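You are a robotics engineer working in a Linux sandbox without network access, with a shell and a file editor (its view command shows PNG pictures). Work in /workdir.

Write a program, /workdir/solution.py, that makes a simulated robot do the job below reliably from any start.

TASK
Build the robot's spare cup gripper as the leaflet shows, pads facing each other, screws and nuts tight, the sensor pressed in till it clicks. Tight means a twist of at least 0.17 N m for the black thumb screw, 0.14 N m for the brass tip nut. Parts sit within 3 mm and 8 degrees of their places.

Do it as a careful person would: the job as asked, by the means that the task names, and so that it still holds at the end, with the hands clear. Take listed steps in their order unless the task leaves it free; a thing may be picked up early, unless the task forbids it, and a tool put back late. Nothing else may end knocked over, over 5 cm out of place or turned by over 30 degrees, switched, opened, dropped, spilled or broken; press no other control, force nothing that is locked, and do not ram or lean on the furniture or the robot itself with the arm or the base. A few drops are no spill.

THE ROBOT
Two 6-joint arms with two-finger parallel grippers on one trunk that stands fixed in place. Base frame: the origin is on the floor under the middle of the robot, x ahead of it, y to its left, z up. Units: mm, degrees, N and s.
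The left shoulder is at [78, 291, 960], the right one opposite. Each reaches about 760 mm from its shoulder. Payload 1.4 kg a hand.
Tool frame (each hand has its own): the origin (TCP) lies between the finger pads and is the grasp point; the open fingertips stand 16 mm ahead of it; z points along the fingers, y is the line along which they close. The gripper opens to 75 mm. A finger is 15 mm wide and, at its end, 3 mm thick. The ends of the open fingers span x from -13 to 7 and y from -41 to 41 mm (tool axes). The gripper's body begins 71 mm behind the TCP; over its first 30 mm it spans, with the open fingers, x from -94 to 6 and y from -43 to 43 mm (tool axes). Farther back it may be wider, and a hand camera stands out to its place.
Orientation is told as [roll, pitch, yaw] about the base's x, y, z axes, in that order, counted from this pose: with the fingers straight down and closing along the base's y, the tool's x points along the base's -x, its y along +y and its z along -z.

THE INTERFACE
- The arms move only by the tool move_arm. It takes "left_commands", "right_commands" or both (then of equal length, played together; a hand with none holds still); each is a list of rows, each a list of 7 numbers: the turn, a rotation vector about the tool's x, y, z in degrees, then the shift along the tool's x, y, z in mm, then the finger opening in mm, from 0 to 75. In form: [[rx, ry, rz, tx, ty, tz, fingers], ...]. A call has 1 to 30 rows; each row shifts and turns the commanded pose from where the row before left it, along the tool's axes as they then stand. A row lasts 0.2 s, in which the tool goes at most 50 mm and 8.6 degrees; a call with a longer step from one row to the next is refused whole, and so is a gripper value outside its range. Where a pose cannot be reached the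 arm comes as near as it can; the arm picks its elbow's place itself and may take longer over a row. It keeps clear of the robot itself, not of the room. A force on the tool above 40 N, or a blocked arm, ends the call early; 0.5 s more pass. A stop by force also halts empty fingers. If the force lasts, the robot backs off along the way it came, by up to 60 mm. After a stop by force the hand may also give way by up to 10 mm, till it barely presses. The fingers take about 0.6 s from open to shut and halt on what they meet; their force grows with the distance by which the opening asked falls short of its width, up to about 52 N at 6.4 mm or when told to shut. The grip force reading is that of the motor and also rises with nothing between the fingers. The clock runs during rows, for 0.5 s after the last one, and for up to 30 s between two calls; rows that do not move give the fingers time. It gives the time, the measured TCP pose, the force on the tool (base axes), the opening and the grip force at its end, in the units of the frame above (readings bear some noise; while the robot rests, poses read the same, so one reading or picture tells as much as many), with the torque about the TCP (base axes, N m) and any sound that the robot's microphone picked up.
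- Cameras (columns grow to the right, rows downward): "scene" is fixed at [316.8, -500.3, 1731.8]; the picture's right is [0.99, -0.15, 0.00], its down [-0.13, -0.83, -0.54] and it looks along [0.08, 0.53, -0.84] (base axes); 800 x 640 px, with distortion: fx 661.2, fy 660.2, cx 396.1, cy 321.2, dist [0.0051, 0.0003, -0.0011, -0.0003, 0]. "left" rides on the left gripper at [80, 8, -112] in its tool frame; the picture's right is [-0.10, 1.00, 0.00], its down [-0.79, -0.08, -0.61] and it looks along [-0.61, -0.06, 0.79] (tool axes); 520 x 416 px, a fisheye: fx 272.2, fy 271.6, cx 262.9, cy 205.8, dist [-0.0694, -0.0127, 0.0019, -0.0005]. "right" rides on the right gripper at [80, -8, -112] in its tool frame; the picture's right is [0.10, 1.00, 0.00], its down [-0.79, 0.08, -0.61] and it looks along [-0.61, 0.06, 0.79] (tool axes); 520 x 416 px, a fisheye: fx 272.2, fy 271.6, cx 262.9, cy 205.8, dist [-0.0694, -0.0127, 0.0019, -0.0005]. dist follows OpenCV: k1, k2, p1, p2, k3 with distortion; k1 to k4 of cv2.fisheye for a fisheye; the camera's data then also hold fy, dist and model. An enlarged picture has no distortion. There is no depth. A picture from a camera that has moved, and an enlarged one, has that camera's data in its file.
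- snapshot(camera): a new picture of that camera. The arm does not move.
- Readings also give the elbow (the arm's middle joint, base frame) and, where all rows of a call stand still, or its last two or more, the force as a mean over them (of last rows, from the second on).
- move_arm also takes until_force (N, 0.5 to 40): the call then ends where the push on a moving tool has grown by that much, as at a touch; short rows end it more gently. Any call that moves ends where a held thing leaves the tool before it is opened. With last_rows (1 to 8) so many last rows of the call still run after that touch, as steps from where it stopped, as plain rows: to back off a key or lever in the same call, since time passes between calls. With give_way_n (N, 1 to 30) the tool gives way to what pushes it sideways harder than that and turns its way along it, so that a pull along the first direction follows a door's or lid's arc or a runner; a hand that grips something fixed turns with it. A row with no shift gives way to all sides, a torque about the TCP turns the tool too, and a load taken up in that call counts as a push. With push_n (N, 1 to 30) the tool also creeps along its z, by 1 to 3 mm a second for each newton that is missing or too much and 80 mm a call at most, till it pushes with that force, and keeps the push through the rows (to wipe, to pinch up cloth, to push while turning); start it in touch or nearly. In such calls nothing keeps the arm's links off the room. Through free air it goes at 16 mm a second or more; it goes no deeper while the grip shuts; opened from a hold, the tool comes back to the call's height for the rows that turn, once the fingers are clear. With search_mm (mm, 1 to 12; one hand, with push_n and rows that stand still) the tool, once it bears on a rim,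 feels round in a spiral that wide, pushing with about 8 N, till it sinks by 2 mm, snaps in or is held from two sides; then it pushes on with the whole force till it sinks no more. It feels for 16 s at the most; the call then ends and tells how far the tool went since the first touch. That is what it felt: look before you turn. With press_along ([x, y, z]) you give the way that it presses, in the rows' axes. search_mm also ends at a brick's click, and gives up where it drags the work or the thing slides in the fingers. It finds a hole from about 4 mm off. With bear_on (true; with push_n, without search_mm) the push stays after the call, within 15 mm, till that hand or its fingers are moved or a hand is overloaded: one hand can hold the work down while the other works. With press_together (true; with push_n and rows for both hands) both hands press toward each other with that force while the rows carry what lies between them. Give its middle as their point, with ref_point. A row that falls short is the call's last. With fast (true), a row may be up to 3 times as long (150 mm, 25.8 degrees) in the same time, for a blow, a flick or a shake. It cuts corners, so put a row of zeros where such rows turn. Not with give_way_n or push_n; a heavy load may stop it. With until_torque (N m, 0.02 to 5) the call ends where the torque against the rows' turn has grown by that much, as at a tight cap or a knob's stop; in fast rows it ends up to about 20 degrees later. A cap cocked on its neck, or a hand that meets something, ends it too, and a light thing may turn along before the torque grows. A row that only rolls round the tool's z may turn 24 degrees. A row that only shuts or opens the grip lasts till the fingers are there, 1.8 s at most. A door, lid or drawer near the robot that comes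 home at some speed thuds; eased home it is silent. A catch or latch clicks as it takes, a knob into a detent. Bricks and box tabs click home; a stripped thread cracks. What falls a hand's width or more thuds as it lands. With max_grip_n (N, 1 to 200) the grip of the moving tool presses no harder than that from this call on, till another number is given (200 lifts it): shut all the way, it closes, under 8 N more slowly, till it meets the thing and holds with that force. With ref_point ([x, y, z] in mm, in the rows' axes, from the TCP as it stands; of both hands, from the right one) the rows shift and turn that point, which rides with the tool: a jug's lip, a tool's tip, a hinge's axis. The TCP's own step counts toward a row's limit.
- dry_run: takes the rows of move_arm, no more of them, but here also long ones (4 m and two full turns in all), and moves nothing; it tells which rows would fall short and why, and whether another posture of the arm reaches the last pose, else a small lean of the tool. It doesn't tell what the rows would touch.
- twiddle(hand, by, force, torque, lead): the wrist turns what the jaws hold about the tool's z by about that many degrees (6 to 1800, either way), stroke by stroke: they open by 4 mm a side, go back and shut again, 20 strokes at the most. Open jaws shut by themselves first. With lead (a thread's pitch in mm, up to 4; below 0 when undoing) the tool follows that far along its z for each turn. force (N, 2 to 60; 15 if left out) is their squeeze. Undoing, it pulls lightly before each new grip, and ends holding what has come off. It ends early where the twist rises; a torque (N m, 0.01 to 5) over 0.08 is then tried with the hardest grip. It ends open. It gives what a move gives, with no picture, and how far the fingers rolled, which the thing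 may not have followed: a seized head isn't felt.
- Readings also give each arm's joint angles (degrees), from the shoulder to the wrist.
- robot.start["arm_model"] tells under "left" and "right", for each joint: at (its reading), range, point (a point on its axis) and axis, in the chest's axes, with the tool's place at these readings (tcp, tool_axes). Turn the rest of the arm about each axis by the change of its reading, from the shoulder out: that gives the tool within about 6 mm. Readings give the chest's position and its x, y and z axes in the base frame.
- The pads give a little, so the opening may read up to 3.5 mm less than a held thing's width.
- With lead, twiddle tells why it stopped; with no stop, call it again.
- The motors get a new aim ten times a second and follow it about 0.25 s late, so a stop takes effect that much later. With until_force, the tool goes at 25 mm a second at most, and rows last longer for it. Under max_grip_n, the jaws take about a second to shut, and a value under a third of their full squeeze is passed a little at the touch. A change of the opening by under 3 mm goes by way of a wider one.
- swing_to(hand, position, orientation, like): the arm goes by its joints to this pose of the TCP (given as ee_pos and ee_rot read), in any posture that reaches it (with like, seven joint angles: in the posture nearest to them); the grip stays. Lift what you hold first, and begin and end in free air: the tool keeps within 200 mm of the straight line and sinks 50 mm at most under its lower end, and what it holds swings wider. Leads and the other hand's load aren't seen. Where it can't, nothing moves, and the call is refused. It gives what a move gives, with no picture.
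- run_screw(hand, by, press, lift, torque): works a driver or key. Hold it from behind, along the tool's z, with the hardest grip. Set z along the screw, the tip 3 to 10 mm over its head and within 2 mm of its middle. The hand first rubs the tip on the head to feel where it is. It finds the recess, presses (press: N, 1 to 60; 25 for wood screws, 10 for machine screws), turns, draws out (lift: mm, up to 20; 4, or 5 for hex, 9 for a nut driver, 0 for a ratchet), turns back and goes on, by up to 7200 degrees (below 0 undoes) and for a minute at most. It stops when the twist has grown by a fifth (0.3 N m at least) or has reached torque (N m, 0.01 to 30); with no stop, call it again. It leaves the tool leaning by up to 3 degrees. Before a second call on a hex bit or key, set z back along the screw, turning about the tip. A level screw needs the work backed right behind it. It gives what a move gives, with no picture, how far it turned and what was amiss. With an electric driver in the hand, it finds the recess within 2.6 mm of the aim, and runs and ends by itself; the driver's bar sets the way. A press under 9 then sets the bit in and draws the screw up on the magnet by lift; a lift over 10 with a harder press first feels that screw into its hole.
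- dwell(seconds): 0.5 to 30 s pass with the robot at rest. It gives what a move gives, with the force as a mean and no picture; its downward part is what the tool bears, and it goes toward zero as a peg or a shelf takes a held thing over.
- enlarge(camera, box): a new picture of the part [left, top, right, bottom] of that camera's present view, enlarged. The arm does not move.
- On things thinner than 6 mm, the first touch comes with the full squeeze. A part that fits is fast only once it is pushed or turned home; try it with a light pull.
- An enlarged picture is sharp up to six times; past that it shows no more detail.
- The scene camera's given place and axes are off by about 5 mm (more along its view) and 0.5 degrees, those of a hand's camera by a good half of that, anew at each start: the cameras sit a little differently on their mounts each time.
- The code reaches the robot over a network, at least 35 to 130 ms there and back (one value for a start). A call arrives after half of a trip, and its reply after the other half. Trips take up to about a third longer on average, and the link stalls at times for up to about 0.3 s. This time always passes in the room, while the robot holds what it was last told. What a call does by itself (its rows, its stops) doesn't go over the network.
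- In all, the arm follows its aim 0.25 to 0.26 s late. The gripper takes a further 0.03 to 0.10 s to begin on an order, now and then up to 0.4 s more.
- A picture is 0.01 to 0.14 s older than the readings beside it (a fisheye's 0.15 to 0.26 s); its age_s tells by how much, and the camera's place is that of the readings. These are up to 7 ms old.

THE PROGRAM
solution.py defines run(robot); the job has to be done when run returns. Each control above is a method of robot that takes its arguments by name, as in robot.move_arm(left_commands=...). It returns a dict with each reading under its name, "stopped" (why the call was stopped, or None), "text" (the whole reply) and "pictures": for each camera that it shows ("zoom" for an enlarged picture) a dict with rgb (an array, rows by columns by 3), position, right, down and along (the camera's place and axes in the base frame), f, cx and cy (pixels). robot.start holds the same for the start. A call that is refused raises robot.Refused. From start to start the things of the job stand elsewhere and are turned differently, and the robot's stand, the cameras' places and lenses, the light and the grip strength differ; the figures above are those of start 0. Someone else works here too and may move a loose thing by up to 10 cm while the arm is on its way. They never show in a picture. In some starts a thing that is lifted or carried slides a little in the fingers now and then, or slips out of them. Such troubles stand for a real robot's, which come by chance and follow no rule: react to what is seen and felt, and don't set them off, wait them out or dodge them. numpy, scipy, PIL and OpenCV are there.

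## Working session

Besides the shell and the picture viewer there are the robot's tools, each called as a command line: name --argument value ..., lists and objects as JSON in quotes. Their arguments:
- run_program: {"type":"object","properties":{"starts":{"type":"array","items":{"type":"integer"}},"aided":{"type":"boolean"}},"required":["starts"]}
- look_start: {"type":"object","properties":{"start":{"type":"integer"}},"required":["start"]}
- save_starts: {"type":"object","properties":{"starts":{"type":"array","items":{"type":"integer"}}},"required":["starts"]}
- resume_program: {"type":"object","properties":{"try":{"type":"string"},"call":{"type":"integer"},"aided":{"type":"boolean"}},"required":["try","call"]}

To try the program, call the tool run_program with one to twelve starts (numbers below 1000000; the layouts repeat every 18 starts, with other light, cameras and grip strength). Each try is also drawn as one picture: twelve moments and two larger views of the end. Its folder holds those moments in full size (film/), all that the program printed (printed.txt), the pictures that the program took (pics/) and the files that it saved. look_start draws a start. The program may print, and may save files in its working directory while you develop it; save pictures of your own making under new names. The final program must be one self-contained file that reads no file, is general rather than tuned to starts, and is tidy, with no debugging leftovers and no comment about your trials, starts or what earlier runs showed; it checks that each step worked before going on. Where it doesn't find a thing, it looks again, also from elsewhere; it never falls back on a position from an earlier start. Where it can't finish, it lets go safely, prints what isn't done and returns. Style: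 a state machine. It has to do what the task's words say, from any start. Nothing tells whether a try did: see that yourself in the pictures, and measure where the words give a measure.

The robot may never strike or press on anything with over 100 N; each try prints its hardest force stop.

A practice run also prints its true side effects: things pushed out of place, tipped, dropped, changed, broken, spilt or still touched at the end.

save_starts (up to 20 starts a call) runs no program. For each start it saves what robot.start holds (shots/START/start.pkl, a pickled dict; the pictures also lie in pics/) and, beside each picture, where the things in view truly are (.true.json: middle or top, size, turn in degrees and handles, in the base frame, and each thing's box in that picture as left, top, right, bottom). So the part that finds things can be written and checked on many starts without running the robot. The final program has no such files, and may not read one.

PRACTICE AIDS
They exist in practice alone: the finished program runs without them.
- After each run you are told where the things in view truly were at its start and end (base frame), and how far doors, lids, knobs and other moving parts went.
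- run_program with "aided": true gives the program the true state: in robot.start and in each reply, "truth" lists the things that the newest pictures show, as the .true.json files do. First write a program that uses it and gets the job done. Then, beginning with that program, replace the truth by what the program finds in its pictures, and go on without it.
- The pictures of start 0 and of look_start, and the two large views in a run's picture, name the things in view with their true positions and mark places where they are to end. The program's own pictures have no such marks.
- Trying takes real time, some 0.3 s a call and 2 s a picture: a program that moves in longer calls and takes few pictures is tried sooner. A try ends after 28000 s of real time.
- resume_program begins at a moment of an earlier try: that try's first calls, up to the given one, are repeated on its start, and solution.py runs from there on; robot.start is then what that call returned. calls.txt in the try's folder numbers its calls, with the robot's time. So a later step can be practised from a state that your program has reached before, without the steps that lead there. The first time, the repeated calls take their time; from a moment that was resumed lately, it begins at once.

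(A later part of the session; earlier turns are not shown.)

```bash
cd /workdir; cat src/m1_geom.py src/m2_kin.py; cat dev/harness.py
```

```text
import functools
import itertools
import re

import cv2
import numpy as np
from scipy.spatial import ConvexHull
from scipy.spatial.transform import Rotation


# ----------------------------------------------------------------------------
# Poses: 4 x 4 matrices in mm; angles in degrees
# ----------------------------------------------------------------------------

UP = np.array([0.0, 0.0, 1.0])
FINGERS_DOWN = np.diag([-1.0, 1.0, -1.0])


def norm(v):
    return np.linalg.norm(v, axis=-1)


def unit(v):
    v = np.asarray(v, float)
    return v / np.maximum(norm(v), 1e-12)[..., None]


def wrap(angle, period=360.0):
    return (angle + period / 2) % period - period / 2


def turn(vector):
    return cv2.Rodrigues(np.radians(np.asarray(vector, float)))[0]


def turn_of(matrix):
    return Rotation.from_matrix(matrix).as_rotvec(degrees=True)


def pose(position=(0, 0, 0), axes=None):
    result = np.eye(4)
    result[:3, 3] = position
    if axes is not None:
        result[:3, :3] = axes
    return result


def flat(x=0.0, y=0.0, z=0.0, yaw=0.0):
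    return pose((x, y, z), turn((0, 0, yaw)))


def spin(x=0.0, y=0.0, z=0.0):
    return pose(axes=turn((x, y, z)))


def inv(frame):
    return np.linalg.inv(frame)


def apply(frame, points):
    return np.asarray(points, float) @ frame[:3, :3].T + frame[:3, 3]


def shifted(frame, by):
    return pose(frame[:3, 3] + by, frame[:3, :3])


def step(vector):
    """The pose of a shift (first three numbers) and a turn (last three)."""
    return pose(vector[:3], turn(vector[3:]))


def step_of(frame):
    return np.r_[frame[:3, 3], turn_of(frame[:3, :3])]


def gap(a, b):
    """Distance and angle between two poses."""
    between = step_of(inv(a) @ b)
    return norm(between[:3]), norm(between[3:])


def blend(a, b, share):
    return a @ step(step_of(inv(a) @ b) * share)


def yaw_of(frame):
    return np.degrees(np.arctan2(frame[1, 0] - frame[0, 1], frame[0, 0] + frame[1, 1]))


def tilt_of(frame):
    return np.degrees(np.arccos(np.clip(frame[2, 2], -1, 1)))


def carry_step(frame):
    """The matrix that tells a step of this frame as a step of the frame it is given in."""
    axes = frame[:3, :3]
    return np.block([[axes, np.radians(np.cross(frame[:3, 3], axes.T).T)], [np.zeros((3, 3)), axes]])


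def grid(*axes):
    return np.stack(np.meshgrid(*axes, indexing="ij"), -1).reshape(-1, len(axes)).astype(float)


def span(reach, pitch):
    count = int(np.ceil(reach / pitch))
    return np.linspace(-reach, reach, 2 * count + 1)


def turns(vectors):
    """Many turns at once, as poses."""
    result = np.tile(np.eye(4), (len(vectors), 1, 1))
    result[:, :3, :3] = Rotation.from_rotvec(vectors, degrees=True).as_matrix()
    return result


def orbit(frame, centre, angles):
    """A frame, turned by each of these angles about the vertical through a point."""
    return pose(centre) @ turns(np.outer(angles, UP)) @ pose(-centre) @ frame
from m1_geom import *


# ----------------------------------------------------------------------------
# Kinematics of one arm
# ----------------------------------------------------------------------------

class Chain:
    """Forward and inverse kinematics, from the arm model that the robot reports."""

    MOVING = [0, 1, 3, 4, 5, 6]
    SQUARE = np.array([0.0, 0, 90, 90, 90, 0])

    def __init__(self, model, chest):
        self.limits = np.array(model["range"])[self.MOVING]
        self.zero = np.array(model["at"])[self.MOVING]
        self.points = np.array(model["point"])[self.MOVING] + chest
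        self.axes = unit(np.array(model["axis"])[self.MOVING])
        self.tool = pose(np.add(model["tcp"], chest),
                         Rotation.from_matrix(np.transpose(model["tool_axes"])).as_matrix())
        self.tool, self.points, self.axes = self.forward(self.SQUARE)
        self.zero = self.SQUARE
        self.base = np.r_[self.points[0, :2], self.points[1, 2]]
        self.signs = np.sign([self.axes[0, 2], self.axes[4, 0], self.axes[5, 2]])
        wrist = np.r_[self.points[5, :2], self.points[4, 2]]
        forearm = self.points[3] - self.points[2]
        self.wrist_in_tool = apply(inv(self.tool), wrist)
        self.shoulder_out = self.points[1, 0] - self.points[0, 0]
        self.upper_length = norm(self.points[2] - self.points[1])
        self.fore_length = norm(forearm)
        self.fore_rise = np.arctan2(forearm[2], forearm[0])
        self.wrist_length = self.points[3, 2] - wrist[2]

    def forward(self, joints):
        """The tool's pose, and a point on and the direction of each joint's axis."""
        carried, points, axes = np.eye(4), [], []
        for point, axis, angle in zip(self.points, self.axes, joints - self.zero):
            points.append(apply(carried, point))
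            axes.append(carried[:3, :3] @ axis)
            rotation = turn(axis * angle)
            carried = carried @ pose(point - rotation @ point, rotation)
        return carried @ self.tool, np.array(points), np.array(axes)

    def inverse(self, tools):
        """Joint angles for many tool poses, and the degrees that each has to spare (below 0: out of reach)."""
        tools = np.asarray(tools).reshape(-1, 4, 4)
        wrist = tools[:, :3, :3] @ self.wrist_in_tool + tools[:, :3, 3] - self.base
        heading = np.arctan2(wrist[:, 1], wrist[:, 0])
        out = np.stack([np.cos(heading), np.sin(heading), 0 * heading], 1)
        side = np.stack([-out[:, 1], out[:, 0], 0 * heading], 1)
        along = tools[:, :3, 2]
        lean = np.arctan2((along * out).sum(1), -along[:, 2])
        swing = np.arcsin(np.clip((along * side).sum(1), -1, 1))
        cross_axis = out * np.cos(lean)[:, None] + UP * np.sin(lean)[:, None]
        roll = np.arctan2(-(cross_axis * tools[:, :3, 1]).sum(1), -(cross_axis * tools[:, :3, 0]).sum(1))
        far = norm(wrist[:, :2]) - self.shoulder_out - self.wrist_length * np.sin(lean)
        high = wrist[:, 2] + self.wrist_length * np.cos(lean)
        upper, fore = self.upper_length, self.fore_length
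        cosine = (far ** 2 + high ** 2 - upper ** 2 - fore ** 2) / (2 * upper * fore)
        bend = np.arccos(np.clip(cosine, -1, 1))
        shoulder = np.arctan2(far, high) - np.arctan2(fore * np.sin(bend), upper + fore * np.cos(bend))
        elbow = bend + self.fore_rise
        joints = np.degrees(np.stack([heading * self.signs[0], shoulder, elbow, np.pi - lean - shoulder - elbow,
                                      np.pi / 2 + swing * self.signs[1], roll * self.signs[2]], 1))
        spare = np.minimum(joints - self.limits[:, 0], self.limits[:, 1] - joints).min(1)
        stretch = (upper + fore - np.hypot(far, high)) * 0.6
        return joints, np.minimum(np.minimum(spare, stretch), (norm(wrist[:, :2]) - 110) * 0.5)


class Calibration:
    """Learns where the hand camera truly is at given joint readings, from sightings of the housing.

    Unknowns: a small misplacement before and after each joint, and each joint's offset, sag and gain.
    """

    MASSES = np.array([1.3, 1.0, 0.45, 0.4, 0.6])
    MIDDLE = np.array([0.0, 30, 80, 50, 90, 0])
    PLAY = np.array([0.12, 0.06, 0.06, 0.12, 0.13, 0.13])
    SPREAD = np.r_[[12, 12, 6, 0.8, 0.8, 1.0], np.tile([0.8, 0.8, 0.8, 0.35, 0.35, 0.35], 5),
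                   [3, 3, 3, 0.5, 0.5, 0.5], [1.5, 1.5, 1.5, 3, 3, 3], [0.01, 0.1, 0.2, 0.5, 0.5, 0.5], [0.2] * 6]

    def __init__(self, chain, mount):
        self.chain, self.mount = chain, mount
        self.errors = np.zeros(len(self.SPREAD))
        self.doubt = np.diag(self.SPREAD ** 2)
        self.sightings = []

    def loads(self, joints):
        tool, points, axes = self.chain.forward(joints)
        centres = np.vstack([(points[1:4] + points[2:5]) / 2, points[5], apply(tool, (-44, 0, -90))])
        levers = centres[None] - points[:, None]
        moments = (axes[:, None, 1] * levers[..., 0] - axes[:, None, 0] * levers[..., 1]) * self.MASSES * 9.81e-3
        return np.triu(moments, -1).sum(1)

    def camera(self, joints, with_jacobian=False):
        chain, loads, travel = self.chain, self.loads(joints), (joints - self.MIDDLE) / 60
        links, (offset, sag, gain) = self.errors[:42].reshape(7, 6), self.errors[42:].reshape(3, 6)
        angles = joints - chain.zero + offset + sag * loads + gain * travel
        end = chain.tool @ self.mount
        legs = np.diff(np.vstack([np.zeros(3), chain.points, end[:3, 3]]), axis=0)
        frames, carried = [], np.eye(4)
        for k in range(7):
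            carried = carried @ pose(legs[k] + links[k, :3], turn(links[k, 3:]))
            frames.append(carried)
            carried = carried @ pose(axes=turn(chain.axes[k] * angles[k]) if k < 6 else end[:3, :3])
        if not with_jacobian:
            return carried
        blocks = [carry_step(inv(carried) @ frame) for frame in frames]
        turns = np.stack([block[:, 3:] @ axis for block, axis in zip(blocks, chain.axes)], 1)
        return carried, np.hstack(blocks + [turns, turns * loads, turns * travel])

    def uncertainty(self, joints):
        """The covariance of a step of the predicted camera."""
        jacobian = self.camera(joints, True)[1]
        play = jacobian[:, 42:48] * self.PLAY
        return jacobian @ self.doubt @ jacobian.T + play @ play.T

    def learn(self, joints, camera, covariance):
        self.sightings = [old for old in self.sightings if np.abs(old["joints"] - joints).max() > 6]
        self.sightings.append({"joints": joints, "camera": camera, "covariance": covariance})
        young = len(self.sightings) < 25
        for _ in range(3 if young else 1):
            for sighting in self.sightings if young else self.sightings[-1:]:
                predicted, jacobian = self.camera(sighting["joints"], True)
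                play = jacobian[:, 42:48] * self.PLAY
                sighting.update(jacobian=jacobian, weight=np.linalg.inv(sighting["covariance"] + play @ play.T),
                                target=step_of(inv(predicted) @ sighting["camera"]) + jacobian @ self.errors)
            jacobians, weights, targets = (np.array([sighting[key] for sighting in self.sightings])
                                           for key in ("jacobian", "weight", "target"))
            trust = np.ones(len(targets))
            for _ in range(4):
                weighted = (weights @ jacobians * trust[:, None, None]).reshape(-1, len(self.errors))
                self.doubt = np.linalg.inv(weighted.T @ jacobians.reshape(weighted.shape) + np.diag(self.SPREAD ** -2.0))
                self.errors = self.doubt @ weighted.T @ targets.ravel()
                misses = targets - jacobians @ self.errors
                trust = 1 / (1 + np.einsum("ni,nij,nj->n", misses, weights, misses) / 25)
"""Dev-only logging round the program: wraps robot calls and fits."""
import sys,os,time,pickle,inspect
os.environ.setdefault('OMP_NUM_THREADS','1')
import numpy as np,cv2
np.set_printoptions(precision=2,suppress=True,linewidth=200)
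LOG=None; S=dict(n=0,clock=0,pic=0,t0=time.time(),depth=0)
def log(*a):
    global LOG
    if LOG is None: LOG=open('log.txt','w')
    print('%4d %6.1f'%(S['n'],S['clock']),*a,file=LOG,flush=True)
def caller(k=2,n=3):
    out=[]; f=sys._getframe(k)
    while f and len(out)<n:
        nm=f.f_code.co_name
        if nm not in('call','play','w','<listcomp>','<genexpr>','<lambda>','run','slide','shift','call2','sw2','steer'): out.append(nm)
        f=f.f_back
    return '<'.join(out)
class Spy:
    def __init__(s,robot): s._r=robot; s.start=robot.start; s.Refused=robot.Refused; s.last=robot.start
    def __getattr__(s,name):
        fn=getattr(s._r,name)
        def w(**kw):
            S['n']+=1
            try: r=fn(**kw)
            except s.Refused as e: log('REFUSED',name,e); raise
            S['clock']=r.get('clock',S['clock']); s.last=r
            if name in('enlarge','snapshot'):
                S['pic']+=1
                for p in r['pictures'].values(): p['n']=S['n']; p['cam']=kw['camera']
                return r
            h=kw.get('hand') or ('left' if 'left_commands' in kw else 'right')
            extra=[l for l in r['text'].split('\n') if l and not l.startswith(('left_','right_','chest','clock')) and 'joints allow' not in l]
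            o={k:v for k,v in kw.items() if 'commands' not in k}
            log(' ',h[0],name if name!='move_arm' else len(kw[h+'_commands']),caller(2,2),np.array(r[h+'_ee_pos']),'F',np.array(r[h+'_force']),'T',np.array(r[h+'_wrist_torque']),'op',r[h+'_opening'],r[h+'_gripper_force'],o or '',' | '.join(extra))
            return r
        return w
def install(M,save=True):
    """M: list of modules sharing the names."""
    m0=M[0]; init=m0.View.__init__
    def vinit(self,picture,*a,**k): init(self,picture,*a,**k); self.n=picture.get('n',0); self.cam=picture.get('cam','?')
    m0.View.__init__=vinit
    def wrapfit(fn,name):
        sig=inspect.signature(fn)
        def w(*a,**k):
            S['depth']+=1; t=time.time()
            try: F=fn(*a,**k)
            finally: S['depth']-=1
            if S['depth']==0 and not S.get('quiet'):
                b=sig.bind(*a,**k); b.apply_defaults(); A=b.arguments; fr=A['frame'] if 'frame' in A else min(A['frames'],key=lambda f:m0.gap(f,F.frame)[1])
                nm=A['group'][0][0].name; d=np.r_[F.frame[:3,3]-fr[:3,3],m0.turn_of(F.frame[:3,:3]@fr[:3,:3].T)]
                log('   fit',nm,caller(2,2),[(v.cam[0],v.n) for v in A['views']],'score %.2f n %d'%(F.score,F.count),'d',d,'%.2fs'%(time.time()-t))
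                if save:
                    rec=dict(name=nm,who=caller(2,3),views=[dict(n=v.n,cam=v.cam,camera=v.camera,f=v.f,centre=v.centre,screens=[(s.name,p,g,s.blocks if s.name in('arm','jaws') else None) for s,p,g in v.screens],px=m0.Outline(v,A['group'],F.frame,A['blockers'],6).pixels(F.frame).astype(np.float32)) for v in A['views']],group=[(s.name,p) for s,p in A['group']],frame=F.frame,start=fr,slack=A['slack'],score=F.score,info=F.information,blockers=[(s.name,p,g) for s,p,g in A['blockers']])
                    with open('fits.pkl','ab') as f: pickle.dump(rec,f)
            return F
        return w
    for name in('fit','search'):
        w=wrapfit(getattr(m0,name),name)
        for m in M:
            if hasattr(m,name): setattr(m,name,w)
def mods():
    import glob,importlib
    d=S.get('src','/workdir/src'); sys.path.insert(0,d)
    return [importlib.import_module(os.path.basename(f)[:-3]) for f in sorted(glob.glob(d+'/m*.py'))][::-1]

def drive(robot,resume=None,stop=None,hook=None,prepare=None):
    """Run the job with logging and checkpoints. resume: run folder whose checkpoint at this clock is loaded."""
    import glob,traceback
    M=mods(); install(M); m=M[0]; spy=Spy(robot)
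    for x in M: x.log=log; x.print=lambda *a: log('PRINT',*a)
    cv2.setNumThreads(1)
    fixed={'robot':spy}
    for k in m.KINDS+[m.BOARD]: fixed['k'+k.name]=k; fixed['s'+k.name]=k.shape
    for s in (m.HOUSING,m.CRADLE,m.LEAFLET): fixed['s'+s.name]=s
    ids={id(v):k for k,v in fixed.items()}
    class P(pickle.Pickler):
        def persistent_id(s,o): return ids.get(id(o))
    class U(pickle.Unpickler):
        def persistent_load(s,k): return fixed[k]
    def enter(job,state):
        h=job.handling; nm=state.__name__; kind=h.kind.name if h and nm not in('choose','take_stock') else ''
        log('STATE',nm,kind,'real %.0f cpu %.0f'%(time.time()-S['t0'],time.process_time()))
        for lens in [job.cell.lens]+[a.lens for a in job.cell.arms]: lens['rgb']=np.zeros(np.shape(lens['rgb'])[:2]+(0,))
        with open('ck_%d_%.1f.pkl'%(S['n'],S['clock']),'wb') as f: P(f).dump((job,nm,S['n']))
        if stop and stop(job,nm,kind): return None
        return state()
    m.Job.enter=enter; state=None
    QF=open('q.txt','w'); call=m.Cell.call; sw=m.Cell.sight_work
    def call2(cell,name,**k):
        r=call(cell,name,**k)
        for a in cell.arms:
            if a.side+'_commands' in k: print('m',S['n'],a.side,*a.chain.inverse(a.reading)[0][0].round(3),*a.chain.inverse(a.aim)[0][0].round(3),*a.force,*a.torque,file=QF,flush=True)
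        return r
    def sw2(cell,arm,views,*a):
        ok=sw(cell,arm,views,*a)
        if ok: print('s',S['n'],arm.side,*arm.chain.inverse(arm.reading)[0][0].round(3),*arm.chain.inverse(arm.tool())[0][0].round(3),*(arm.tool()-arm.reading)[:3,3].round(2),file=QF,flush=True)
        return ok
    m.Cell.call=call2; m.Cell.sight_work=sw2
    if robot.start.get('clock',1)>0:
        job,nm,S['n']=U(open(glob.glob('/workdir/runs/%s/ck_%d_*.pkl'%resume)[0],'rb')).load(); state=getattr(job,nm)
        for a in job.cell.arms:
            if a.side+'_ee_pos' in robot.start: a.read(robot.start)
    else: job=m.Job(spy)
    if prepare: state=prepare(job,m) or state
    try: hook(job,m) if hook else job.run(state)
    except Exception: log(traceback.format_exc()); print(traceback.format_exc()[-600:])
    print('seated',sum(bool(s.part) for st in job.steps for s in st),'real %.0f cpu %.0f'%(time.time()-S['t0'],time.process_time()))
```

```bash
cd /workdir; cat src/m4_parts.py; cat dev/d_dep2.py; cat dev/off.py
```

```text
from m3_shapes import *


# ----------------------------------------------------------------------------
# The kit. A part's origin lies at its foot, on the axis that it goes in along; x points to the housing's middle.
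# ----------------------------------------------------------------------------

TABLE = 740.0
HOUSING_HEIGHT = 70.0


def housing_shape():
    shape, outer, pocket = Shape("housing"), rect(-114, 114, -28, 28, 8), rect(-78, 78, -19.5, 19.5)
    for outline, z in ((outer, 0), (outer, -37), (pocket, 0), (pocket, -9.75)):
        shape.rim(outline, z)
    shape.pierced(outer, pocket, -9.75, 0)
    shape.block(outer, -37, -9.75)
    for side in (1, -1):
        shape.rim(circle(3.4, 102 * side), 0)
        shape.rim(circle(3.2, 86 * side, -17 * side), 0)
    shape.block(square(6), -9.75, -2.4)
    shape.rim(square(6), -2.4)
    shape.rim(square(4), -0.9)
    shape.block(circle(28, count=12), -61, -37)
    shape.block(circle(40, count=16), -61, -53)
    shape.box(rect(-89.3, 89.3, -59.2, 59.2), -70, -61)
    for x, y in grid((-78, 78), (-48, 48)):
        shape.rim(circle(4.3, x, y), -59.5)
    return shape


def pinion_shape():
    shape, bore = Shape("pinion"), square(6.5)
    angles = np.radians(np.arange(16)[:, None] * 22.5 + [-8.9, -3, 3, 8.9]).ravel()
    teeth = np.c_[np.cos(angles), np.sin(angles)] * np.tile([8.62, 10.2, 10.2, 8.62], 16)[:, None]
    shape.rim(teeth, 9)
    shape.rim(bore, 9)
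    shape.rim(bore, 0)
    shape.pierced(circle(8.6, count=16), bore, 0, 9)
    return shape


def rack_shape():
    shape = Shape("jaw rack")
    shape.box(rect(-11, 82, 9.9, 18.9), 0.3, 9.7)
    shape.box(rect(-10.9, 10.5, -9.3, 9.9), 0.3, 9.7)
    for side, z0, z1, z2 in ((16, 9.7, 16.8, 18.2), (11.9, 18.2, 79.5, 81)):
        shape.box(square(side), z0, z1)
        shape.block(square(side), z1, z2, square(side - 2))
        shape.rim(square(side - 2), z2)
    shape.barrel(2.6, 81, 91)
    shape.cone(2.6, 91, 1.7, 93)
    return shape


def dowel_shape():
    shape = Shape("dowel")
    shape.barrel(3, 2, 24)
    shape.cone(3, 24, 2, 26)
    shape.cone(3, 2, 2, 0)
    return shape


def cover_shape():
    shape, outer = Shape("cover"), rect(-114, 114, -28, 28, 8)
    shape.rim(outer, 0.2)
    shape.rim(outer, 6)
    shape.rim(circle(5), 6)
    for side in (1, -1):
        window = side * rect(42, 74, -8.4, 8.4)
        shape.rim(window, 6)
        shape.rim(window, 0.2)
        shape.rim(circle(3.4, 102 * side), 6)
        shape.rim(circle(3.25, 86 * side, -17 * side), 6)
        shape.pierced(side * np.maximum(outer, (0, -28)), window, 0, 6)
    return shape


def screw_shape():
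    shape = Shape("thumb screw")
    for radius, z0, z1 in ((2.65, 0.6, 14), (5.95, 14, 25), (11.95, 25, 35)):
        shape.barrel(radius, z0, z1)
        shape.rim(circle(radius), z0)
    shape.rim(circle(11.95), 35)
    shape.cone(11.9, 35, 10.85, 36)
    return shape


def sensor_shape():
    shape = Shape("sensor")
    for radius, z0, z1 in ((4.6, 0, 5), (11, 5, 16.8)):
        shape.barrel(radius, z0, z1)
        shape.rim(circle(radius), z0)
    shape.cone(11, 16.8, 9.55, 19)
    shape.rim(circle(11), 16.8)
    shape.rim(circle(6.55), 19)
    return shape


def finger_shape():
    shape, outer, bore = Shape("finger"), rect(-9.9, 17, -11.85, 11.85), square(12.7)
    half = np.array([(-9.9, 11.85), (17, 11.85), (17, 4.55), (14.5, 4.55), (14.5, 8), (9.95, 8)])
    shape.rim(np.vstack([half, half[::-1] * (1, -1)]), 56)
    shape.rim(bore, 56)
    shape.rim(bore, 0)
    shape.rim(outer, 0)
    shape.uprights(outer, 0, 56)
    shape.line((17, 4.55, 56), (17, 4.55, 11.2), (17, -4.55, 11.2), (17, -4.55, 56))
    shape.pierced(rect(-9.9, 9.95, -11.85, 11.85), bore, 0, 56)
    shape.block(rect(9, 17, -11.85, 11.85), 0, 11.2)
    for side in (1, -1):
        shape.block(rect(9, 17, 8 * side, 11.85 * side), 0, 56)
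        shape.block(rect(14.5, 17, 4.55 * side, 11.85 * side), 0, 56)
    return shape


def pad_shape():
    shape, face = Shape("pad"), np.array([(0, 15.9), (7.35, 15.9), (3.9, 0), (7.35, -15.9), (0, -15.9)])
    shape.rim(face, 0)
    shape.rim(face, 45)
    shape.uprights(face, 0, 45)
    for side in (1, -1):
        shape.block(np.vstack([face[:3], [(0, -0.2), (3.9, -0.2)]]) * (1, side), 0, 45)
    shape.box(rect(-7.35, -3.8, -7.57, 7.57), 0.8, 44.2)
    shape.box(rect(-4, 0.1, -4.05, 4.05), 0.8, 44.2)
    return shape


def plate_shape():
    shape, outer, bore = Shape("tip plate"), rect(-10, 20, -12, 12, 3), square(13)
    for outline, z in itertools.product((outer, bore), (0, 9)):
        shape.rim(outline, z)
    for x, y in grid((-7, 17), (-9, 9)):
        shape.barrels.append((np.array([x, y]), 3, 0, 9))
    shape.pierced(outer, bore, 0, 9)
    return shape


def nut_shape():
    shape = Shape("tip nut")
    shape.barrel(8.3, 0, 4)
    shape.barrels.append((np.zeros(2), 11.35, 4, 13))
    shape.block(circle(11, count=20), 4, 13)
    shape.block(circle(11, count=20), 13, 14, circle(10.1, count=20))
    for radius, z in ((3.9, 0), (8.3, 0), (11, 4), (11.1, 13), (10.15, 14), (3.9, 14)):
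        shape.rim(circle(radius), z)
    return shape


@functools.lru_cache(None)
def jaws_shape(opening):
    """The robot's own fingers, in the tool's frame."""
    jaw, tip = Shape("jaw"), [(5.7, 0, 15.8), (5.7, 2.85, 15.8), (-5.35, 2.85, 16), (-5.35, 0, 16)]
    waist = [(6, 0, 3.1), (6, 7.75, -12.35), (-24.4, 7.75, -12.35), (-16.9, 0, 3.1)]
    root = [(6, 3.2, -50), (6, 23.4, -50), (-52, 23.4, -50), (-57.5, 2.95, -42)]
    jaw.line(root[3], waist[3], tip[3], tip[0], tip[1], waist[1], root[1])
    jaw.hull(tip + waist)
    jaw.hull(waist + root)
    jaw.hull(root + list(grid((6, -80), (3, 25), (-54,))))
    jaw.hull(grid((6, -94), (2, 25), (-54, -72)))
    shape = Shape("jaws")
    shape.add(jaw, flat(y=opening / 2))
    shape.add(jaw, np.diag([1.0, -1, 1, 1]) @ flat(y=opening / 2))
    shape.hull(grid((6, -94), (-45, 45), (-68, -100)))
    return shape


@functools.lru_cache(None)
def wrist_shape():
    """What rides behind the fingers: the motors, and the camera on its stalk."""
    shape = Shape("wrist")
    shape.block(circle(31, -44, count=8), -140, -100)
    shape.block(circle(48, -44, count=8), -205, -135)
    shape.block(rect(-20, 85, -14, 14), -134, -116)
    shape.hull([(x, y, z) for x, z in ((90, -102), (68, -119), (85, -142), (108, -124)) for y in (-23, 23)])
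    return shape


def board_shape():
    shape, outer = Shape("board"), rect(-125, 125, -60, 60, 3)
    shape.block(outer, 0, 16)
    shape.rim(outer, 0)
    for outline in [outer] + BOARD_HOLES:
        shape.rim(outline, 16)
    return shape


def cradle_shape():
    shape = Shape("cradle")
    shape.block(rect(-100, 100, -8, 8), -12, -0.5)
    for x in (-30, 30):
        shape.block(rect(x - 5, x + 5, -34, 34), -12, -0.5)
    return shape


def leaflet_shape():
    shape = Shape("leaflet")
    face = [(-211, 0, 2), (211, 0, 2), (211, -151.5, 264), (-211, -151.5, 264)]
    shape.line(*face, face[0])
    shape.hull(face + [(x, y - 5, z - 2) for x, y, z in face])
    shape.block(rect(-211, 211, -190, -5), 0, 2)
    return shape


class Kind:
    """One sort of part.

    colour: its hue against the table's, how far that may stray, and its darkest and lightest tone.
    turns: how many turns about its axis look alike (0: it is round). flips: it looks alike upside down.
    grips: for each, the point that the pads close on, their heading, the width, and how far behind
    the fingertips that point may lie. rough_grips will only do for fetching it: it turns as the jaws close.
    """

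    def __init__(self, shape, count, weight_centre, colour, grips, rough_grips=(), turns=1, flips=False):
        self.name, self.shape, self.count, self.colour = shape.name, shape, count, colour
        self.grips, self.rough_grips = grips, list(rough_grips)
        self.weight_centre = np.array(weight_centre, float)
        self.height = shape.corners()[:, 2].max()
        self.round = turns == 0
        self.turns = turns
        self.alike = [flat(yaw=yaw) for yaw in np.arange(0, 360, 360 / (turns or 24))]
        if flips:
            self.alike += [turned @ flat(z=self.height) @ spin(x=180) for turned in self.alike]
        self.alike = np.array(self.alike)

    def rests(self):
        """The poses in which it can lie on a level face, centred over the origin, each with its angle of tipping."""
        corners, rests = self.shape.corners(), []
        for down in np.vstack([-UP, UP, np.unique(ConvexHull(corners).equations[:, :3].round(3), axis=0)]):
            down = unit((norm(down[:2]), 0, down[2]) if self.round or self.turns > 2 else down)
            axis = np.cross(down, -UP)
            frame = spin(*unit(axis if norm(axis) > 1e-6 else (0, 1, 0)) * np.degrees(np.arccos(-down[2])))
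            points, weight = apply(frame, corners), apply(frame, self.weight_centre)
            floor = points[:, 2].min()
            foot = cv2.convexHull(points[points[:, 2] < floor + 0.9, :2].astype(np.float32))
            tipping = np.degrees(np.arctan2(cv2.pointPolygonTest(foot, tuple(weight[:2]), True), weight[2] - floor))
            if not rests or tipping > 10 and all((self.alike[:, :3, :3] @ rest[2, :3] @ down).min() > -0.99 for rest, _ in rests):
                rests.append((self.grounded(frame), tipping))
        return rests

    def grounded(self, frame):
        """This pose, shifted till the part is centred over the origin and touches its level."""
        return shifted(frame, -np.r_[apply(frame, self.shape.ball()[0])[:2], apply(frame, self.shape.corners())[:, 2].min()])

    def yaws(self, rest, pitch):
        """The turns of a resting part about the vertical that differ from one another."""
        if abs(rest[2, 2]) < 0.99:
            return np.arange(0, 360, pitch)
        return np.arange(0, 360 / self.turns if self.turns else 1, pitch)

    def nearest(self, frame, other):
        """Of the poses that look like frame, the one that is turned least from the other."""
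        choices = frame @ self.alike
        best = choices[np.argmax(np.einsum("nij,ij->n", choices[:, :3, :3], other[:3, :3]))]
        return best @ flat(yaw=yaw_of(inv(best) @ other)) if self.round else best


DOWEL_HOLES = [(100, 30), (50, 30)]
BOARD_HOLES = ([circle(3.5, *spot) for spot in DOWEL_HOLES + [(100, -32), (40, -32)]] + [circle(5.5, -20, -32)]
               + [rect(x - 8.2, x + 8.2, y - 16.5, y + 16.5) for x, y in ((-35, 30), (-95, 5))])
BRASS, ORANGE, BLUE, WOOD = (92, 25, -9, 9), (55, 25, -9, 9), (222, 20, -9, 9), (105, 35, 0.3, 9)
STEEL, WHITE, GREY, BLACK = (217, 45, -9, 9), (217, 45, -0.1, 9), (217, 45, -0.8, 1), (265, 95, -9, 0.35)

HOUSING, CRADLE, LEAFLET = housing_shape(), cradle_shape(), leaflet_shape()
BOARD = Kind(board_shape(), 1, (0, 0, 8), WOOD, [])
PINION = Kind(pinion_shape(), 1, (0, 0, 4.5), BRASS,
              [((0, 0, 5.5), heading, 20, (3.5, 2, 0.5)) for heading in (0, 22.5, 45, 67.5)], turns=4, flips=True)
RACK = Kind(rack_shape(), 2, (12.5, 5, 23.5), STEEL,
            [((0, 0, z), heading, 12, (9,)) for z in (68, 45) for heading in (0, 90)],
            [((0, 0, z), heading, 16, (9,)) for z in (68, 45) for heading in (25, 65, 115, 155)])
DOWEL = Kind(dowel_shape(), 2, (0, 0, 13), STEEL, [((0, 0, 21), 0, 6, (6, 4, 2, 0.7))], turns=0, flips=True)
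COVER = Kind(cover_shape(), 1, (0, 0, 3), BLUE, [((x, 0, 3.5), 0, 56, (6, 3, 1.5, -0.2)) for x in (0, 12, 24)], turns=2)
SCREW = Kind(screw_shape(), 2, (0, 0, 25), BLACK, [((0, 0, 30.5), 0, 24, (3, 1.5, 0))], turns=0)
SENSOR = Kind(sensor_shape(), 1, (0, 0, 11.5), BLACK, [((0, 0, 13), 0, 22, (3.5, 2))], turns=0)
FINGER = Kind(finger_shape(), 2, (3, 0, 27), WHITE,
              [((3.5, 0, z), heading, width, (9, 5)) for z in (44, 28, 12) for heading, width in ((0, 24), (90, 27))],
              [((3.5, 0, z), heading, 33, (9, 2)) for z in (48, 28) for heading in (22, 68, 112, 158)])
PAD = Kind(pad_shape(), 2, (0.5, 0, 22.5), ORANGE, [((3.7, 0, 34), 0, 32, (9, 4, 0))],
           [((0, 0, 38), heading, 15 + abs(heading - 90) // 4, (9, 2)) for heading in (55, 72, 90, 108, 125)], flips=True)
PLATE = Kind(plate_shape(), 2, (6.5, 0, 4.5), GREY,
             [((5, 0, 4.5), heading, width, (2.5, 1, -0.5)) for heading, width in ((0, 24), (90, 30))],
             [((5, 0, 4.5), heading, 35, (2, 0.5)) for heading in (22, 68, 112, 158)], flips=True)
NUT = Kind(nut_shape(), 2, (0, 0, 7.5), BRASS, [((0, 0, 9), 0, 22, (6, 4, 2))], turns=0)
KINDS = [PINION, RACK, DOWEL, COVER, SCREW, SENSOR, FINGER, PAD, PLATE, NUT]
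THREADED = [SCREW, NUT]


class Seat:
    """Where one part goes: its place on the housing, or on the part in another seat.

    Heights over that place: the part comes in sideways above top, has to pass a close fit at each of the entries,
    and is let go at rest. A screw or nut rests on its thread, and the cover slides down its dowels by itself.
    """

    def __init__(self, kind, place, entries, base=None, top=0.0, rest=0.0):
        self.kind, self.place, self.entries, self.base = kind, place, entries, base
        self.top, self.rest = max(top, entries[0]), rest
        self.part, self.fastened = None, False

    def root(self):
        return self.base.root() if self.base else self

    def home(self, housing):
        """Where the part belongs, with the racks in their places."""
        return (self.base.home(housing) if self.base else housing) @ self.place

    def frame(self, housing):
        return (self.base.part.frame if self.base else housing) @ self.place


def leaflet_steps():
    """The seats, step by step as the leaflet lists them; within a step the order is free."""
    ends = flat(), flat(yaw=180)
    racks = [Seat(RACK, end @ flat(-58, -0.1, -10), [10]) for end in ends]
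    fingers = [Seat(FINGER, flat(z=18.2), [63], rack, top=75) for rack in racks]
    return [[Seat(PINION, flat(z=-9.8), [9])],
            racks,
            [Seat(DOWEL, end @ flat(-86, 17, -10), [10]) for end in ends],
            [Seat(COVER, flat(), [71, 16], top=83, rest=6)],
            [Seat(SCREW, end @ flat(-102, 0, -8), [14], rest=6.2) for end in ends],
            [Seat(SENSOR, flat(z=1), [5])],
            fingers,
            [Seat(PAD, flat(17.3, 0, 10.2), [46], finger) for finger in fingers],
            [Seat(PLATE, flat(z=74.2), [7], rack, top=19) for rack in racks],
            [Seat(NUT, flat(z=83.2), [10], rack, rest=7.3) for rack in racks]]
from off import *
import time
for s in sys.argv[1:]:
    run=rundir('038s'+s); R=Rep(run); out=[]; t=time.time()
    for r in fits(run):
        if not r['who'].startswith('refit<') or 'set_down' in r['who'] or r['score']<.33: continue
        r=revive(r,R); v=r['views'][0]; fr=r['frame']; c=m.apply(fr,r['group'][0][0].ball()[0])
        sn=-m.unit(c-v.camera[:3,3])[2]; doubt=2.5/max(sn,.4)
        f=m.search_in_depth([v],r['group'],fr,doubt,m.slack_about(fr,m.pose(c),(3,3,3,.5,.5,3)),r['blockers'])
        low=m.apply(f.frame,r['group'][0][0].corners())[:,2].min()
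        d=(f.frame-fr)[:3,3]@m.unit(c-v.camera[:3,3])
        txt='e%2d d%5.1f z%5.1f %.2f>%.2f'%(np.degrees(np.arcsin(sn)),d,low-740,r['score'],f.score)
        if 'recognise' in r['who']: out.append('%4d %-6s '%(v.n,r['name'].split()[-1])+txt)
        else: out[-1]+=' | '+txt
    print(s,round(time.time()-t)); print('\n'.join(out))
"""Load a checkpoint offline; replay recorded pictures."""
from util import *
import glob,json,harness
from sf import picmap,rundir,fits
M=harness.mods(); m=M[0]
class Rep:
    class Refused(Exception): pass
    def __init__(s,run): s.pm=picmap(run); s.n=0
    def pic(s,n):
        f=s.pm[n]; j=json.load(open(f[:-4]+'.json')); j['rgb']=cv2.imread(f)[...,::-1].copy(); return j
    def enlarge(s,camera,box):
        s.n=min(k for k in s.pm if k>s.n); return dict(text='',stopped=None,pictures=dict(zoom=s.pic(s.n)))
def load(a,n):
    run=rundir(a); R=Rep(run); fixed={'robot':R}
    for k in m.KINDS+[m.BOARD]: fixed['k'+k.name]=k; fixed['s'+k.name]=k.shape
    for s in (m.HOUSING,m.CRADLE,m.LEAFLET): fixed['s'+s.name]=s
    class U(pickle.Unpickler):
        def persistent_load(s,k): return fixed[k]
    fs=sorted(glob.glob(run+'/ck_*.pkl'),key=lambda f:int(f.split('ck_')[1].split('_')[0]))
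    f=[f for f in fs if int(f.split('ck_')[1].split('_')[0])<=n][-1]
    job,nm,R.n=U(open(f,'rb')).load(); return job,nm,R
SH={k.name:k.shape for k in m.KINDS+[m.BOARD]}; SH.update({s.name:s for s in (m.HOUSING,m.CRADLE,m.LEAFLET,m.platform_shape(),m.wrist_shape())})
def refit_data(a,n,name=None):
    """The recorded fits that use picture n: views, group, start frame, slack, blockers, result."""
    run=rundir(a); R=Rep(run); out=[]
    for r in fits(run):
        if any(v['n']==n for v in r['views']) and name in (None,r['name']): out.append(revive(r,R))
    return out
def revive(r,R):
    V=[]
    for v in r['views']:
        sc=[]
        for nm,p,g,b in v['screens']:
            if b is None: s=SH[nm]
            else: s=m.Shape(nm); s.blocks=b
            sc.append((s,p,g))
        V.append(m.View(R.pic(v['n']),v['camera'],sc)); V[-1].n=v['n']
    return dict(r,views=V,group=[(SH[s],p) for s,p in r['group']],blockers=[(SH[s],p,g) for s,p,g in r['blockers']])
def over(v,group,frame,blockers=(),im=None,col=(0,255,0),sp=6,z=1):
    im=cv2.resize(v.rgb[...,::-1],None,fx=z,fy=z,interpolation=cv2.INTER_CUBIC) if im is None else im
    for p in m.Outline(v,group,frame,blockers,sp).pixels(frame): cv2.circle(im,tuple(int(((c+.5)*z-.5)*16) for c in p),14,col,-1,cv2.LINE_AA,4)
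    return im
def up(im): return np.ascontiguousarray(im[::-1,::-1]) if im.shape[0]==im.shape[1] else im
```

```bash
cd /workdir; cat dev/d_slip.py; grep -H "left the tool" runs/*/log.txt | cut -c1-150 | head -40; ls runs | wc -l; df -h /workdir | tail -1; cat src/m3_shapes.py
```

```text
import glob,re,sys
for d in sorted(glob.glob('/workdir/runs/*/log.txt')):
    if d.split('/')[3][:3]<(sys.argv[1] if sys.argv[1:] else '0'): continue
    t0=None; st=''; n=0
    for l in open(d):
        w=l.split()
        if len(w)<4 or not w[0].isdigit(): continue
        if w[2]=='STATE': st=' '.join(w[3:-4])
        if 'set_jaws<close' in l or 'set_jaws<pick' in l: t0=float(w[1]); n+=1
        if ('left the tool' in l and w[2] in 'lr') or (w[2]=='SETBACK' and 'slipped' in l):
            print(d.split('/')[3],w[0],w[1],'grasp',n,'after %.1f s'%(float(w[1])-t0) if t0 else '',st,w[3],w[4],re.search(r'\[.*?\]|$',l)[0],re.search(r'row \d+|$',l)[0])
runs/028_start104/log.txt: 822  996.4   l 27 swing<travel [471.7 422.6 952.9] F [-2.1 -0.2 -1.3] T [ 0.    0.05 -0.03] op 0.0 45.2  heard: thud | stop
runs/028_start104/log.txt: 822  996.4 SETBACK the left arm was stopped on its way: stopped in row 14 (left hand): the held thing left the tool; the co
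runs/030_start104/log.txt:1062 1227.8   l 23 swing<travel [271.7 388.9 952.6] F [ 1.2 -0.3 -0.1] T [ 0.07 -0.01 -0.02] op 0.0 43.5  heard: thud | stop
runs/030_start104/log.txt:1062 1227.8 SETBACK the left arm was stopped on its way: stopped in row 13 (left hand): the held thing left the tool; the co
runs/030_start104/log.txt:1293 1449.7   l 12 circle<wind [371.5 355.1 842.9] F [-1.8 -1.3 -0.6] T [ 0.02 -0.02 -0.02] op 0.0 45.4 {'fast': True, 'max_
runs/030_start104/log.txt:1354 1517.2   l 12 circle<wind [372.4 354.9 842.5] F [-0.9 -1.1 -1.2] T [ 0.   -0.01 -0.01] op 0.0 0.1 {'fast': True, 'max_g
runs/032_start126/log.txt: 554  814.5   r 10 circle<stroke_on [482.3  61.2 868.6] F [ 0.7 -0.1  4.3] T [-0.04  0.04 -0.09] op 2.0 0.0 {'fast': True, '
runs/032_start127/log.txt: 554  741.5   l 9 circle<stroke_on [486.   98.8 855.4] F [ 3.2 -1.5  2.7] T [ 0.   -0.01 -0.02] op 5.1 0.7 {'fast': True, 'm
runs/032_start127/log.txt:1235 1548.1   l 17 circle<stroke_on [480.8 249.7 902.3] F [-2.2 -0.7 -0.7] T [ 0.06  0.   -0.03] op 0.0 0.2 {'fast': True, '
runs/032_start127/log.txt:1252 1577.3   l 1 relax<withdraw [479.7 249.1 901.6] F [ 1.2 -1.2  0.6] T [ 0.03 -0.03  0.  ] op 0.0 21.5  stopped in row 1 
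runs/032_start127/log.txt:1272 1623.6   l 6 circle<stroke_on [478.1 249.7 901.4] F [-0.1 -1.2  0.6] T [ 0.01 -0.05 -0.02] op 0.0 15.4 {'fast': True, '
runs/032_start127/log.txt:1284 1646.3   l 17 circle<stroke_on [461.7 261.5 905.9] F [-4.5  1.   1.5] T [-0.05 -0.06 -0.01] op 3.3 0.3 {'fast': True, '
runs/032_start127/log.txt:1301 1668.8   l 17 circle<stroke_on [460.9 263.8 905.2] F [-4.   0.9 -0.4] T [-0.07 -0.21  0.05] op 2.9 0.1 {'fast': True, '
runs/032_start127/log.txt:1318 1693.4   l 17 circle<stroke_on [481.2 249.5 901.4] F [ 1.4 -1.9  0.9] T [-0.03  0.04 -0.02] op 0.0 1.6 {'fast': True, '
runs/032_start127/log.txt:1356 1784.5   l 6 circle<stroke_on [478.3 249.9 902.7] F [-2.8  0.9 -0.9] T [0.02 0.   0.01] op 0.0 38.5 {'fast': True, 'max
runs/032_start128/log.txt: 459  417.5   r 14 swing<travel [ 434.5 -238.6  871.7] F [ 2.8 -0.4 -0.4] T [ 0.07 -0.03 -0.01] op 0.0 39.1  heard: thud | s
runs/032_start128/log.txt: 459  417.5 PRINT Setback: the right arm was stopped on its way: stopped in row 11 (right hand): the held thing left the too
runs/032_start128/log.txt: 459  417.5 SETBACK the right arm was stopped on its way: stopped in row 11 (right hand): the held thing left the tool; the 
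runs/032_start138/log.txt:1507 1583.5   l 19 swing<travel [423.7 -25.  952.4] F [ 1.2 -2.4  0.7] T [ 0.09 -0.01 -0.03] op 0.0 44.1  stopped in row 8 (
runs/032_start138/log.txt:1507 1583.5 PRINT Setback: the left arm was stopped on its way: stopped in row 8 (left hand): the held thing left the tool; 
runs/032_start138/log.txt:1507 1583.5 SETBACK the left arm was stopped on its way: stopped in row 8 (left hand): the held thing left the tool; the com
runs/032_start138/log.txt:1784 1900.7   l 12 circle<stroke_on [478.2  38.5 920.6] F [ 2.2 -1.4  2.1] T [-0.08  0.07  0.  ] op 10.6 0.1 {'fast': True, 
runs/032_start138/log.txt:1850 2038.2   l 12 circle<stroke_on [481.   35.3 919.1] F [ 2.7 -1.6  0.7] T [-0.01  0.   -0.02] op 12.4 0.0 {'fast': True, 
runs/032_start138/log.txt:1867 2061.3   l 12 circle<stroke_on [462.8  55.9 916.8] F [-0.3  3.1  5.7] T [ 0.06 -0.01 -0.03] op 0.0 18.7 {'fast': True, 
runs/038_start145/log.txt: 244  302.2   l 19 swing<travel [476.5 197.8 924.7] F [-1.5 -0.2 -1.2] T [ 0.   -0.04  0.05] op 0.0 36.1  stopped in row 18 
runs/038_start145/log.txt: 244  302.2 PRINT Setback: the left arm was stopped on its way: stopped in row 18 (left hand): the held thing left the tool;
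runs/038_start145/log.txt: 244  302.2 SETBACK the left arm was stopped on its way: stopped in row 18 (left hand): the held thing left the tool; the co
runs/038_start159/log.txt: 167  227.1   l 30 swing<travel [561.8 327.4 999. ] F [ 0.2 -0.1 -0.1] T [-0.08  0.01 -0.04] op 0.0 38.1  heard: thud | stop
runs/038_start159/log.txt: 167  227.1 PRINT Setback: the left arm was stopped on its way: stopped in row 14 (left hand): the held thing left the tool;
runs/038_start159/log.txt: 167  227.1 SETBACK the left arm was stopped on its way: stopped in row 14 (left hand): the held thing left the tool; the co
runs/038_start160/log.txt: 392  539.1   r 18 swing<travel [534.6 -66.8 978.4] F [-3.8 -0.4 -1.1] T [ 0.02 -0.03  0.04] op 0.0 39.6  heard: thud | stop
runs/038_start160/log.txt: 392  539.1 PRINT Setback: the right arm was stopped on its way: stopped in row 10 (right hand): the held thing left the too
runs/038_start160/log.txt: 392  539.1 SETBACK the right arm was stopped on its way: stopped in row 10 (right hand): the held thing left the tool; the 
84
/dev/vda        252G  9.5G   72G  12% /
from m1_geom import *


# ----------------------------------------------------------------------------
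# Shapes: edges to match in pictures, convex blocks that hide edges and need clearance
# ----------------------------------------------------------------------------

def rect(x0, x1, y0, y1, radius=0.0):
    corners = [(x1, y1), (x0, y1), (x0, y0), (x1, y0)]
    if not radius:
        return np.array(corners, float)
    arcs = []
    for k, (corner, inward) in enumerate(zip(corners, [(-1, -1), (1, -1), (1, 1), (-1, 1)])):
        angles = np.radians(np.linspace(0, 90, 7) + 90 * k)
        arcs.append(corner + radius * (np.array(inward) + np.c_[np.cos(angles), np.sin(angles)]))
    return np.vstack(arcs)


def square(side, x=0.0, y=0.0):
    return rect(x - side / 2, x + side / 2, y - side / 2, y + side / 2)


def circle(radius, x=0.0, y=0.0, count=60):
    angles = np.linspace(0, 2 * np.pi, count, endpoint=False)
    return np.c_[x + radius * np.cos(angles), y + radius * np.sin(angles)]


def raised(outline, z):
    return np.c_[outline, np.full(len(outline), float(z))]


class Shape:
    def __init__(self, name):
        self.name = name
        self.paths, self.barrels, self.blocks = [], [], []
        self.cache = {}

    def line(self, *points):
        self.paths.append(np.array(points, float))

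    def rim(self, outline, z):
        self.line(*raised(np.vstack([outline, outline[:1]]), z))

    def uprights(self, outline, z0, z1):
        for x, y in outline:
            self.line((x, y, z0), (x, y, z1))

    def hull(self, points):
        hull = ConvexHull(points)
        self.blocks.append((hull.points[hull.vertices], np.unique(hull.equations.round(5), axis=0)))

    def block(self, outline, z0, z1, top=None):
        self.hull(np.vstack([raised(outline, z0), raised(outline if top is None else top, z1)]))

    def box(self, outline, z0, z1):
        self.block(outline, z0, z1)
        self.rim(outline, z0)
        self.rim(outline, z1)
        self.uprights(outline, z0, z1)

    def pierced(self, outer, inner, z0, z1):
        """Four blocks round a rectangular opening."""
        low, high = inner.min(0), inner.max(0)
        for axis in (0, 1):
            for clamp, limit in ((np.minimum, low[axis]), (np.maximum, high[axis])):
                part = outer.copy()
                part[:, axis] = clamp(part[:, axis], limit)
                self.block(part, z0, z1)

    def barrel(self, radius, z0, z1, x=0.0, y=0.0):
        self.barrels.append((np.array([x, y]), radius, z0, z1))
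        self.block(circle(radius, x, y, 20), z0, z1)

    def cone(self, r0, z0, r1, z1):
        self.block(circle(r0, count=20), z0, z1, circle(r1, count=20))
        self.rim(circle(r1), z1)

    def add(self, other, place):
        """Take in the edges and blocks of another shape; place may mirror it."""
        for path in other.paths:
            self.line(*apply(place, path))
        for points, _ in other.blocks:
            self.hull(apply(place, points))

    def corners(self):
        if "corners" not in self.cache:
            self.cache["corners"] = np.vstack([points for points, _ in self.blocks])
        return self.cache["corners"]

    def ball(self):
        """The centre and radius of a ball that holds the shape."""
        if "ball" not in self.cache:
            centre = (self.corners().min(0) + self.corners().max(0)) / 2
            self.cache["ball"] = centre, norm(self.corners() - centre).max()
        return self.cache["ball"]

    def cloud(self):
        """Points along the edges of all blocks."""
        if "cloud" not in self.cache:
            strands = [self.corners()]
            for points, planes in self.blocks:
                touching = (np.abs(points @ planes[:, :3].T + planes[:, 3]) < 0.01).astype(int)
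                for a, b in zip(*np.nonzero(np.triu(touching @ touching.T, 1) > 1)):
                    count = min(int(norm(points[a] - points[b]) / 7), 20)
                    strands.append(np.linspace(points[a], points[b], count + 2)[1:-1])
            points = np.vstack(strands)
            self.cache["cloud"] = points[np.unique((points / 2).round(), axis=0, return_index=True)[1]]
        return self.cache["cloud"]

    def planes(self):
        if "planes" not in self.cache:
            sizes = [len(planes) for _, planes in self.blocks]
            self.cache["planes"] = (np.vstack([planes for _, planes in self.blocks]).astype(np.float32),
                                    np.cumsum([0] + sizes[:-1]))
        return self.cache["planes"]

    def distance(self, points):
        """A lower bound on how far each point lies outside; below 0 inside."""
        planes, firsts = self.planes()
        heights = np.asarray(points, np.float32) @ planes[:, :3].T + planes[:, 3]
        return np.maximum.reduceat(heights, firsts, axis=-1).min(-1)

    def hides(self, points, eye, grow):
        """Which of the points this shape, grown by so much, hides from the eye."""
        planes, firsts = self.planes()
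        heights = points.astype(np.float32) @ planes[:, :3].T + (planes[:, 3] - np.float32(grow))
        rates = (planes[:, :3] @ eye + planes[:, 3] - grow).astype(np.float32) - heights
        rates[np.abs(rates) < 1e-6] = 1e-6
        crossing = -heights / rates
        enter = np.maximum.reduceat(np.where(rates < 0, crossing, 0), firsts, axis=1)
        leave = np.minimum.reduceat(np.where(rates > 0, crossing, 1), firsts, axis=1)
        return (np.maximum(enter, 0) < np.minimum(leave, 1)).any(1)

    def edge_points(self, eye, spacing):
        """Points on the edges that the eye sees, their directions and the number of their edge."""
        spacing = 2 ** (round(2 * np.log2(spacing)) / 2)
        if spacing not in self.cache:
            self.cache[spacing] = [along_path(path, spacing) for path in self.paths]
        strands = list(self.cache[spacing])
        for centre, radius, z0, z1 in self.barrels:
            away = eye[:2] - centre
            opening = np.arccos(min(1.0, radius / max(norm(away), 1e-6)))
            for angle in np.arctan2(away[1], away[0]) + np.array([opening, -opening]):
                x, y = centre + radius * np.array([np.cos(angle), np.sin(angle)])
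                strands.append(along_path(np.array([(x, y, z0), (x, y, z1)]), spacing))
        points = np.vstack([strand[0] for strand in strands])
        directions = np.vstack([strand[1] for strand in strands])
        numbers = np.repeat(np.arange(len(strands)), [len(strand[0]) for strand in strands])
        across = norm(np.cross(directions, unit(points - eye)))
        seen = (np.arange(len(points)) * 0.618 % 1 < across + 0.1) & (across > 0.15)
        seen[seen] = ~self.hides(points[seen], eye, -0.06)
        return points[seen], directions[seen], numbers[seen]


def along_path(path, spacing):
    legs = np.diff(path, axis=0)
    ends = np.r_[0, np.cumsum(norm(legs))]
    count = max(int(round(ends[-1] / spacing)), 8 if len(path) > 8 else 1)
    at = (np.arange(count) + 0.5) * ends[-1] / count
    leg = np.searchsorted(ends, at) - 1
    directions = unit(legs)[leg]
    return path[leg] + directions * (at - ends[leg])[:, None], directions


def clearance(shape, frame, other, other_frame, enough):
    """The room between two shapes, as far as it is less than enough."""
    between = inv(frame) @ other_frame
    (centre, radius), (other_centre, other_radius) = shape.ball(), other.ball()
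    if norm(apply(between, other_centre) - centre) > radius + other_radius + enough:
        return enough
    room = enough
    for solid, probe, place in ((shape, other, between), (other, shape, inv(between))):
        centre, radius = probe.ball()
        if solid.distance(apply(place, centre)) > radius + enough:
            return enough
        points = apply(place, probe.cloud())
        near = ((points > solid.corners().min(0) - enough) & (points < solid.corners().max(0) + enough)).all(1)
        if near.any():
            room = min(room, float(solid.distance(points[near]).min()))
    return room


def hidden(points, eye, shape, frame, grow=0.0):
    """Which of the points a placed shape hides from the eye."""
    centre, radius = shape.ball()
    result = np.zeros(len(points), bool)
    rays, towards = unit(points - eye), apply(frame, centre) - eye
    near = towards @ towards - np.maximum(rays @ towards, 0) ** 2 < (radius + grow) ** 2
    if near.any():
        back = inv(frame)
        result[near] = shape.hides(apply(back, points[near]), apply(back, eye), grow)
    return result
```

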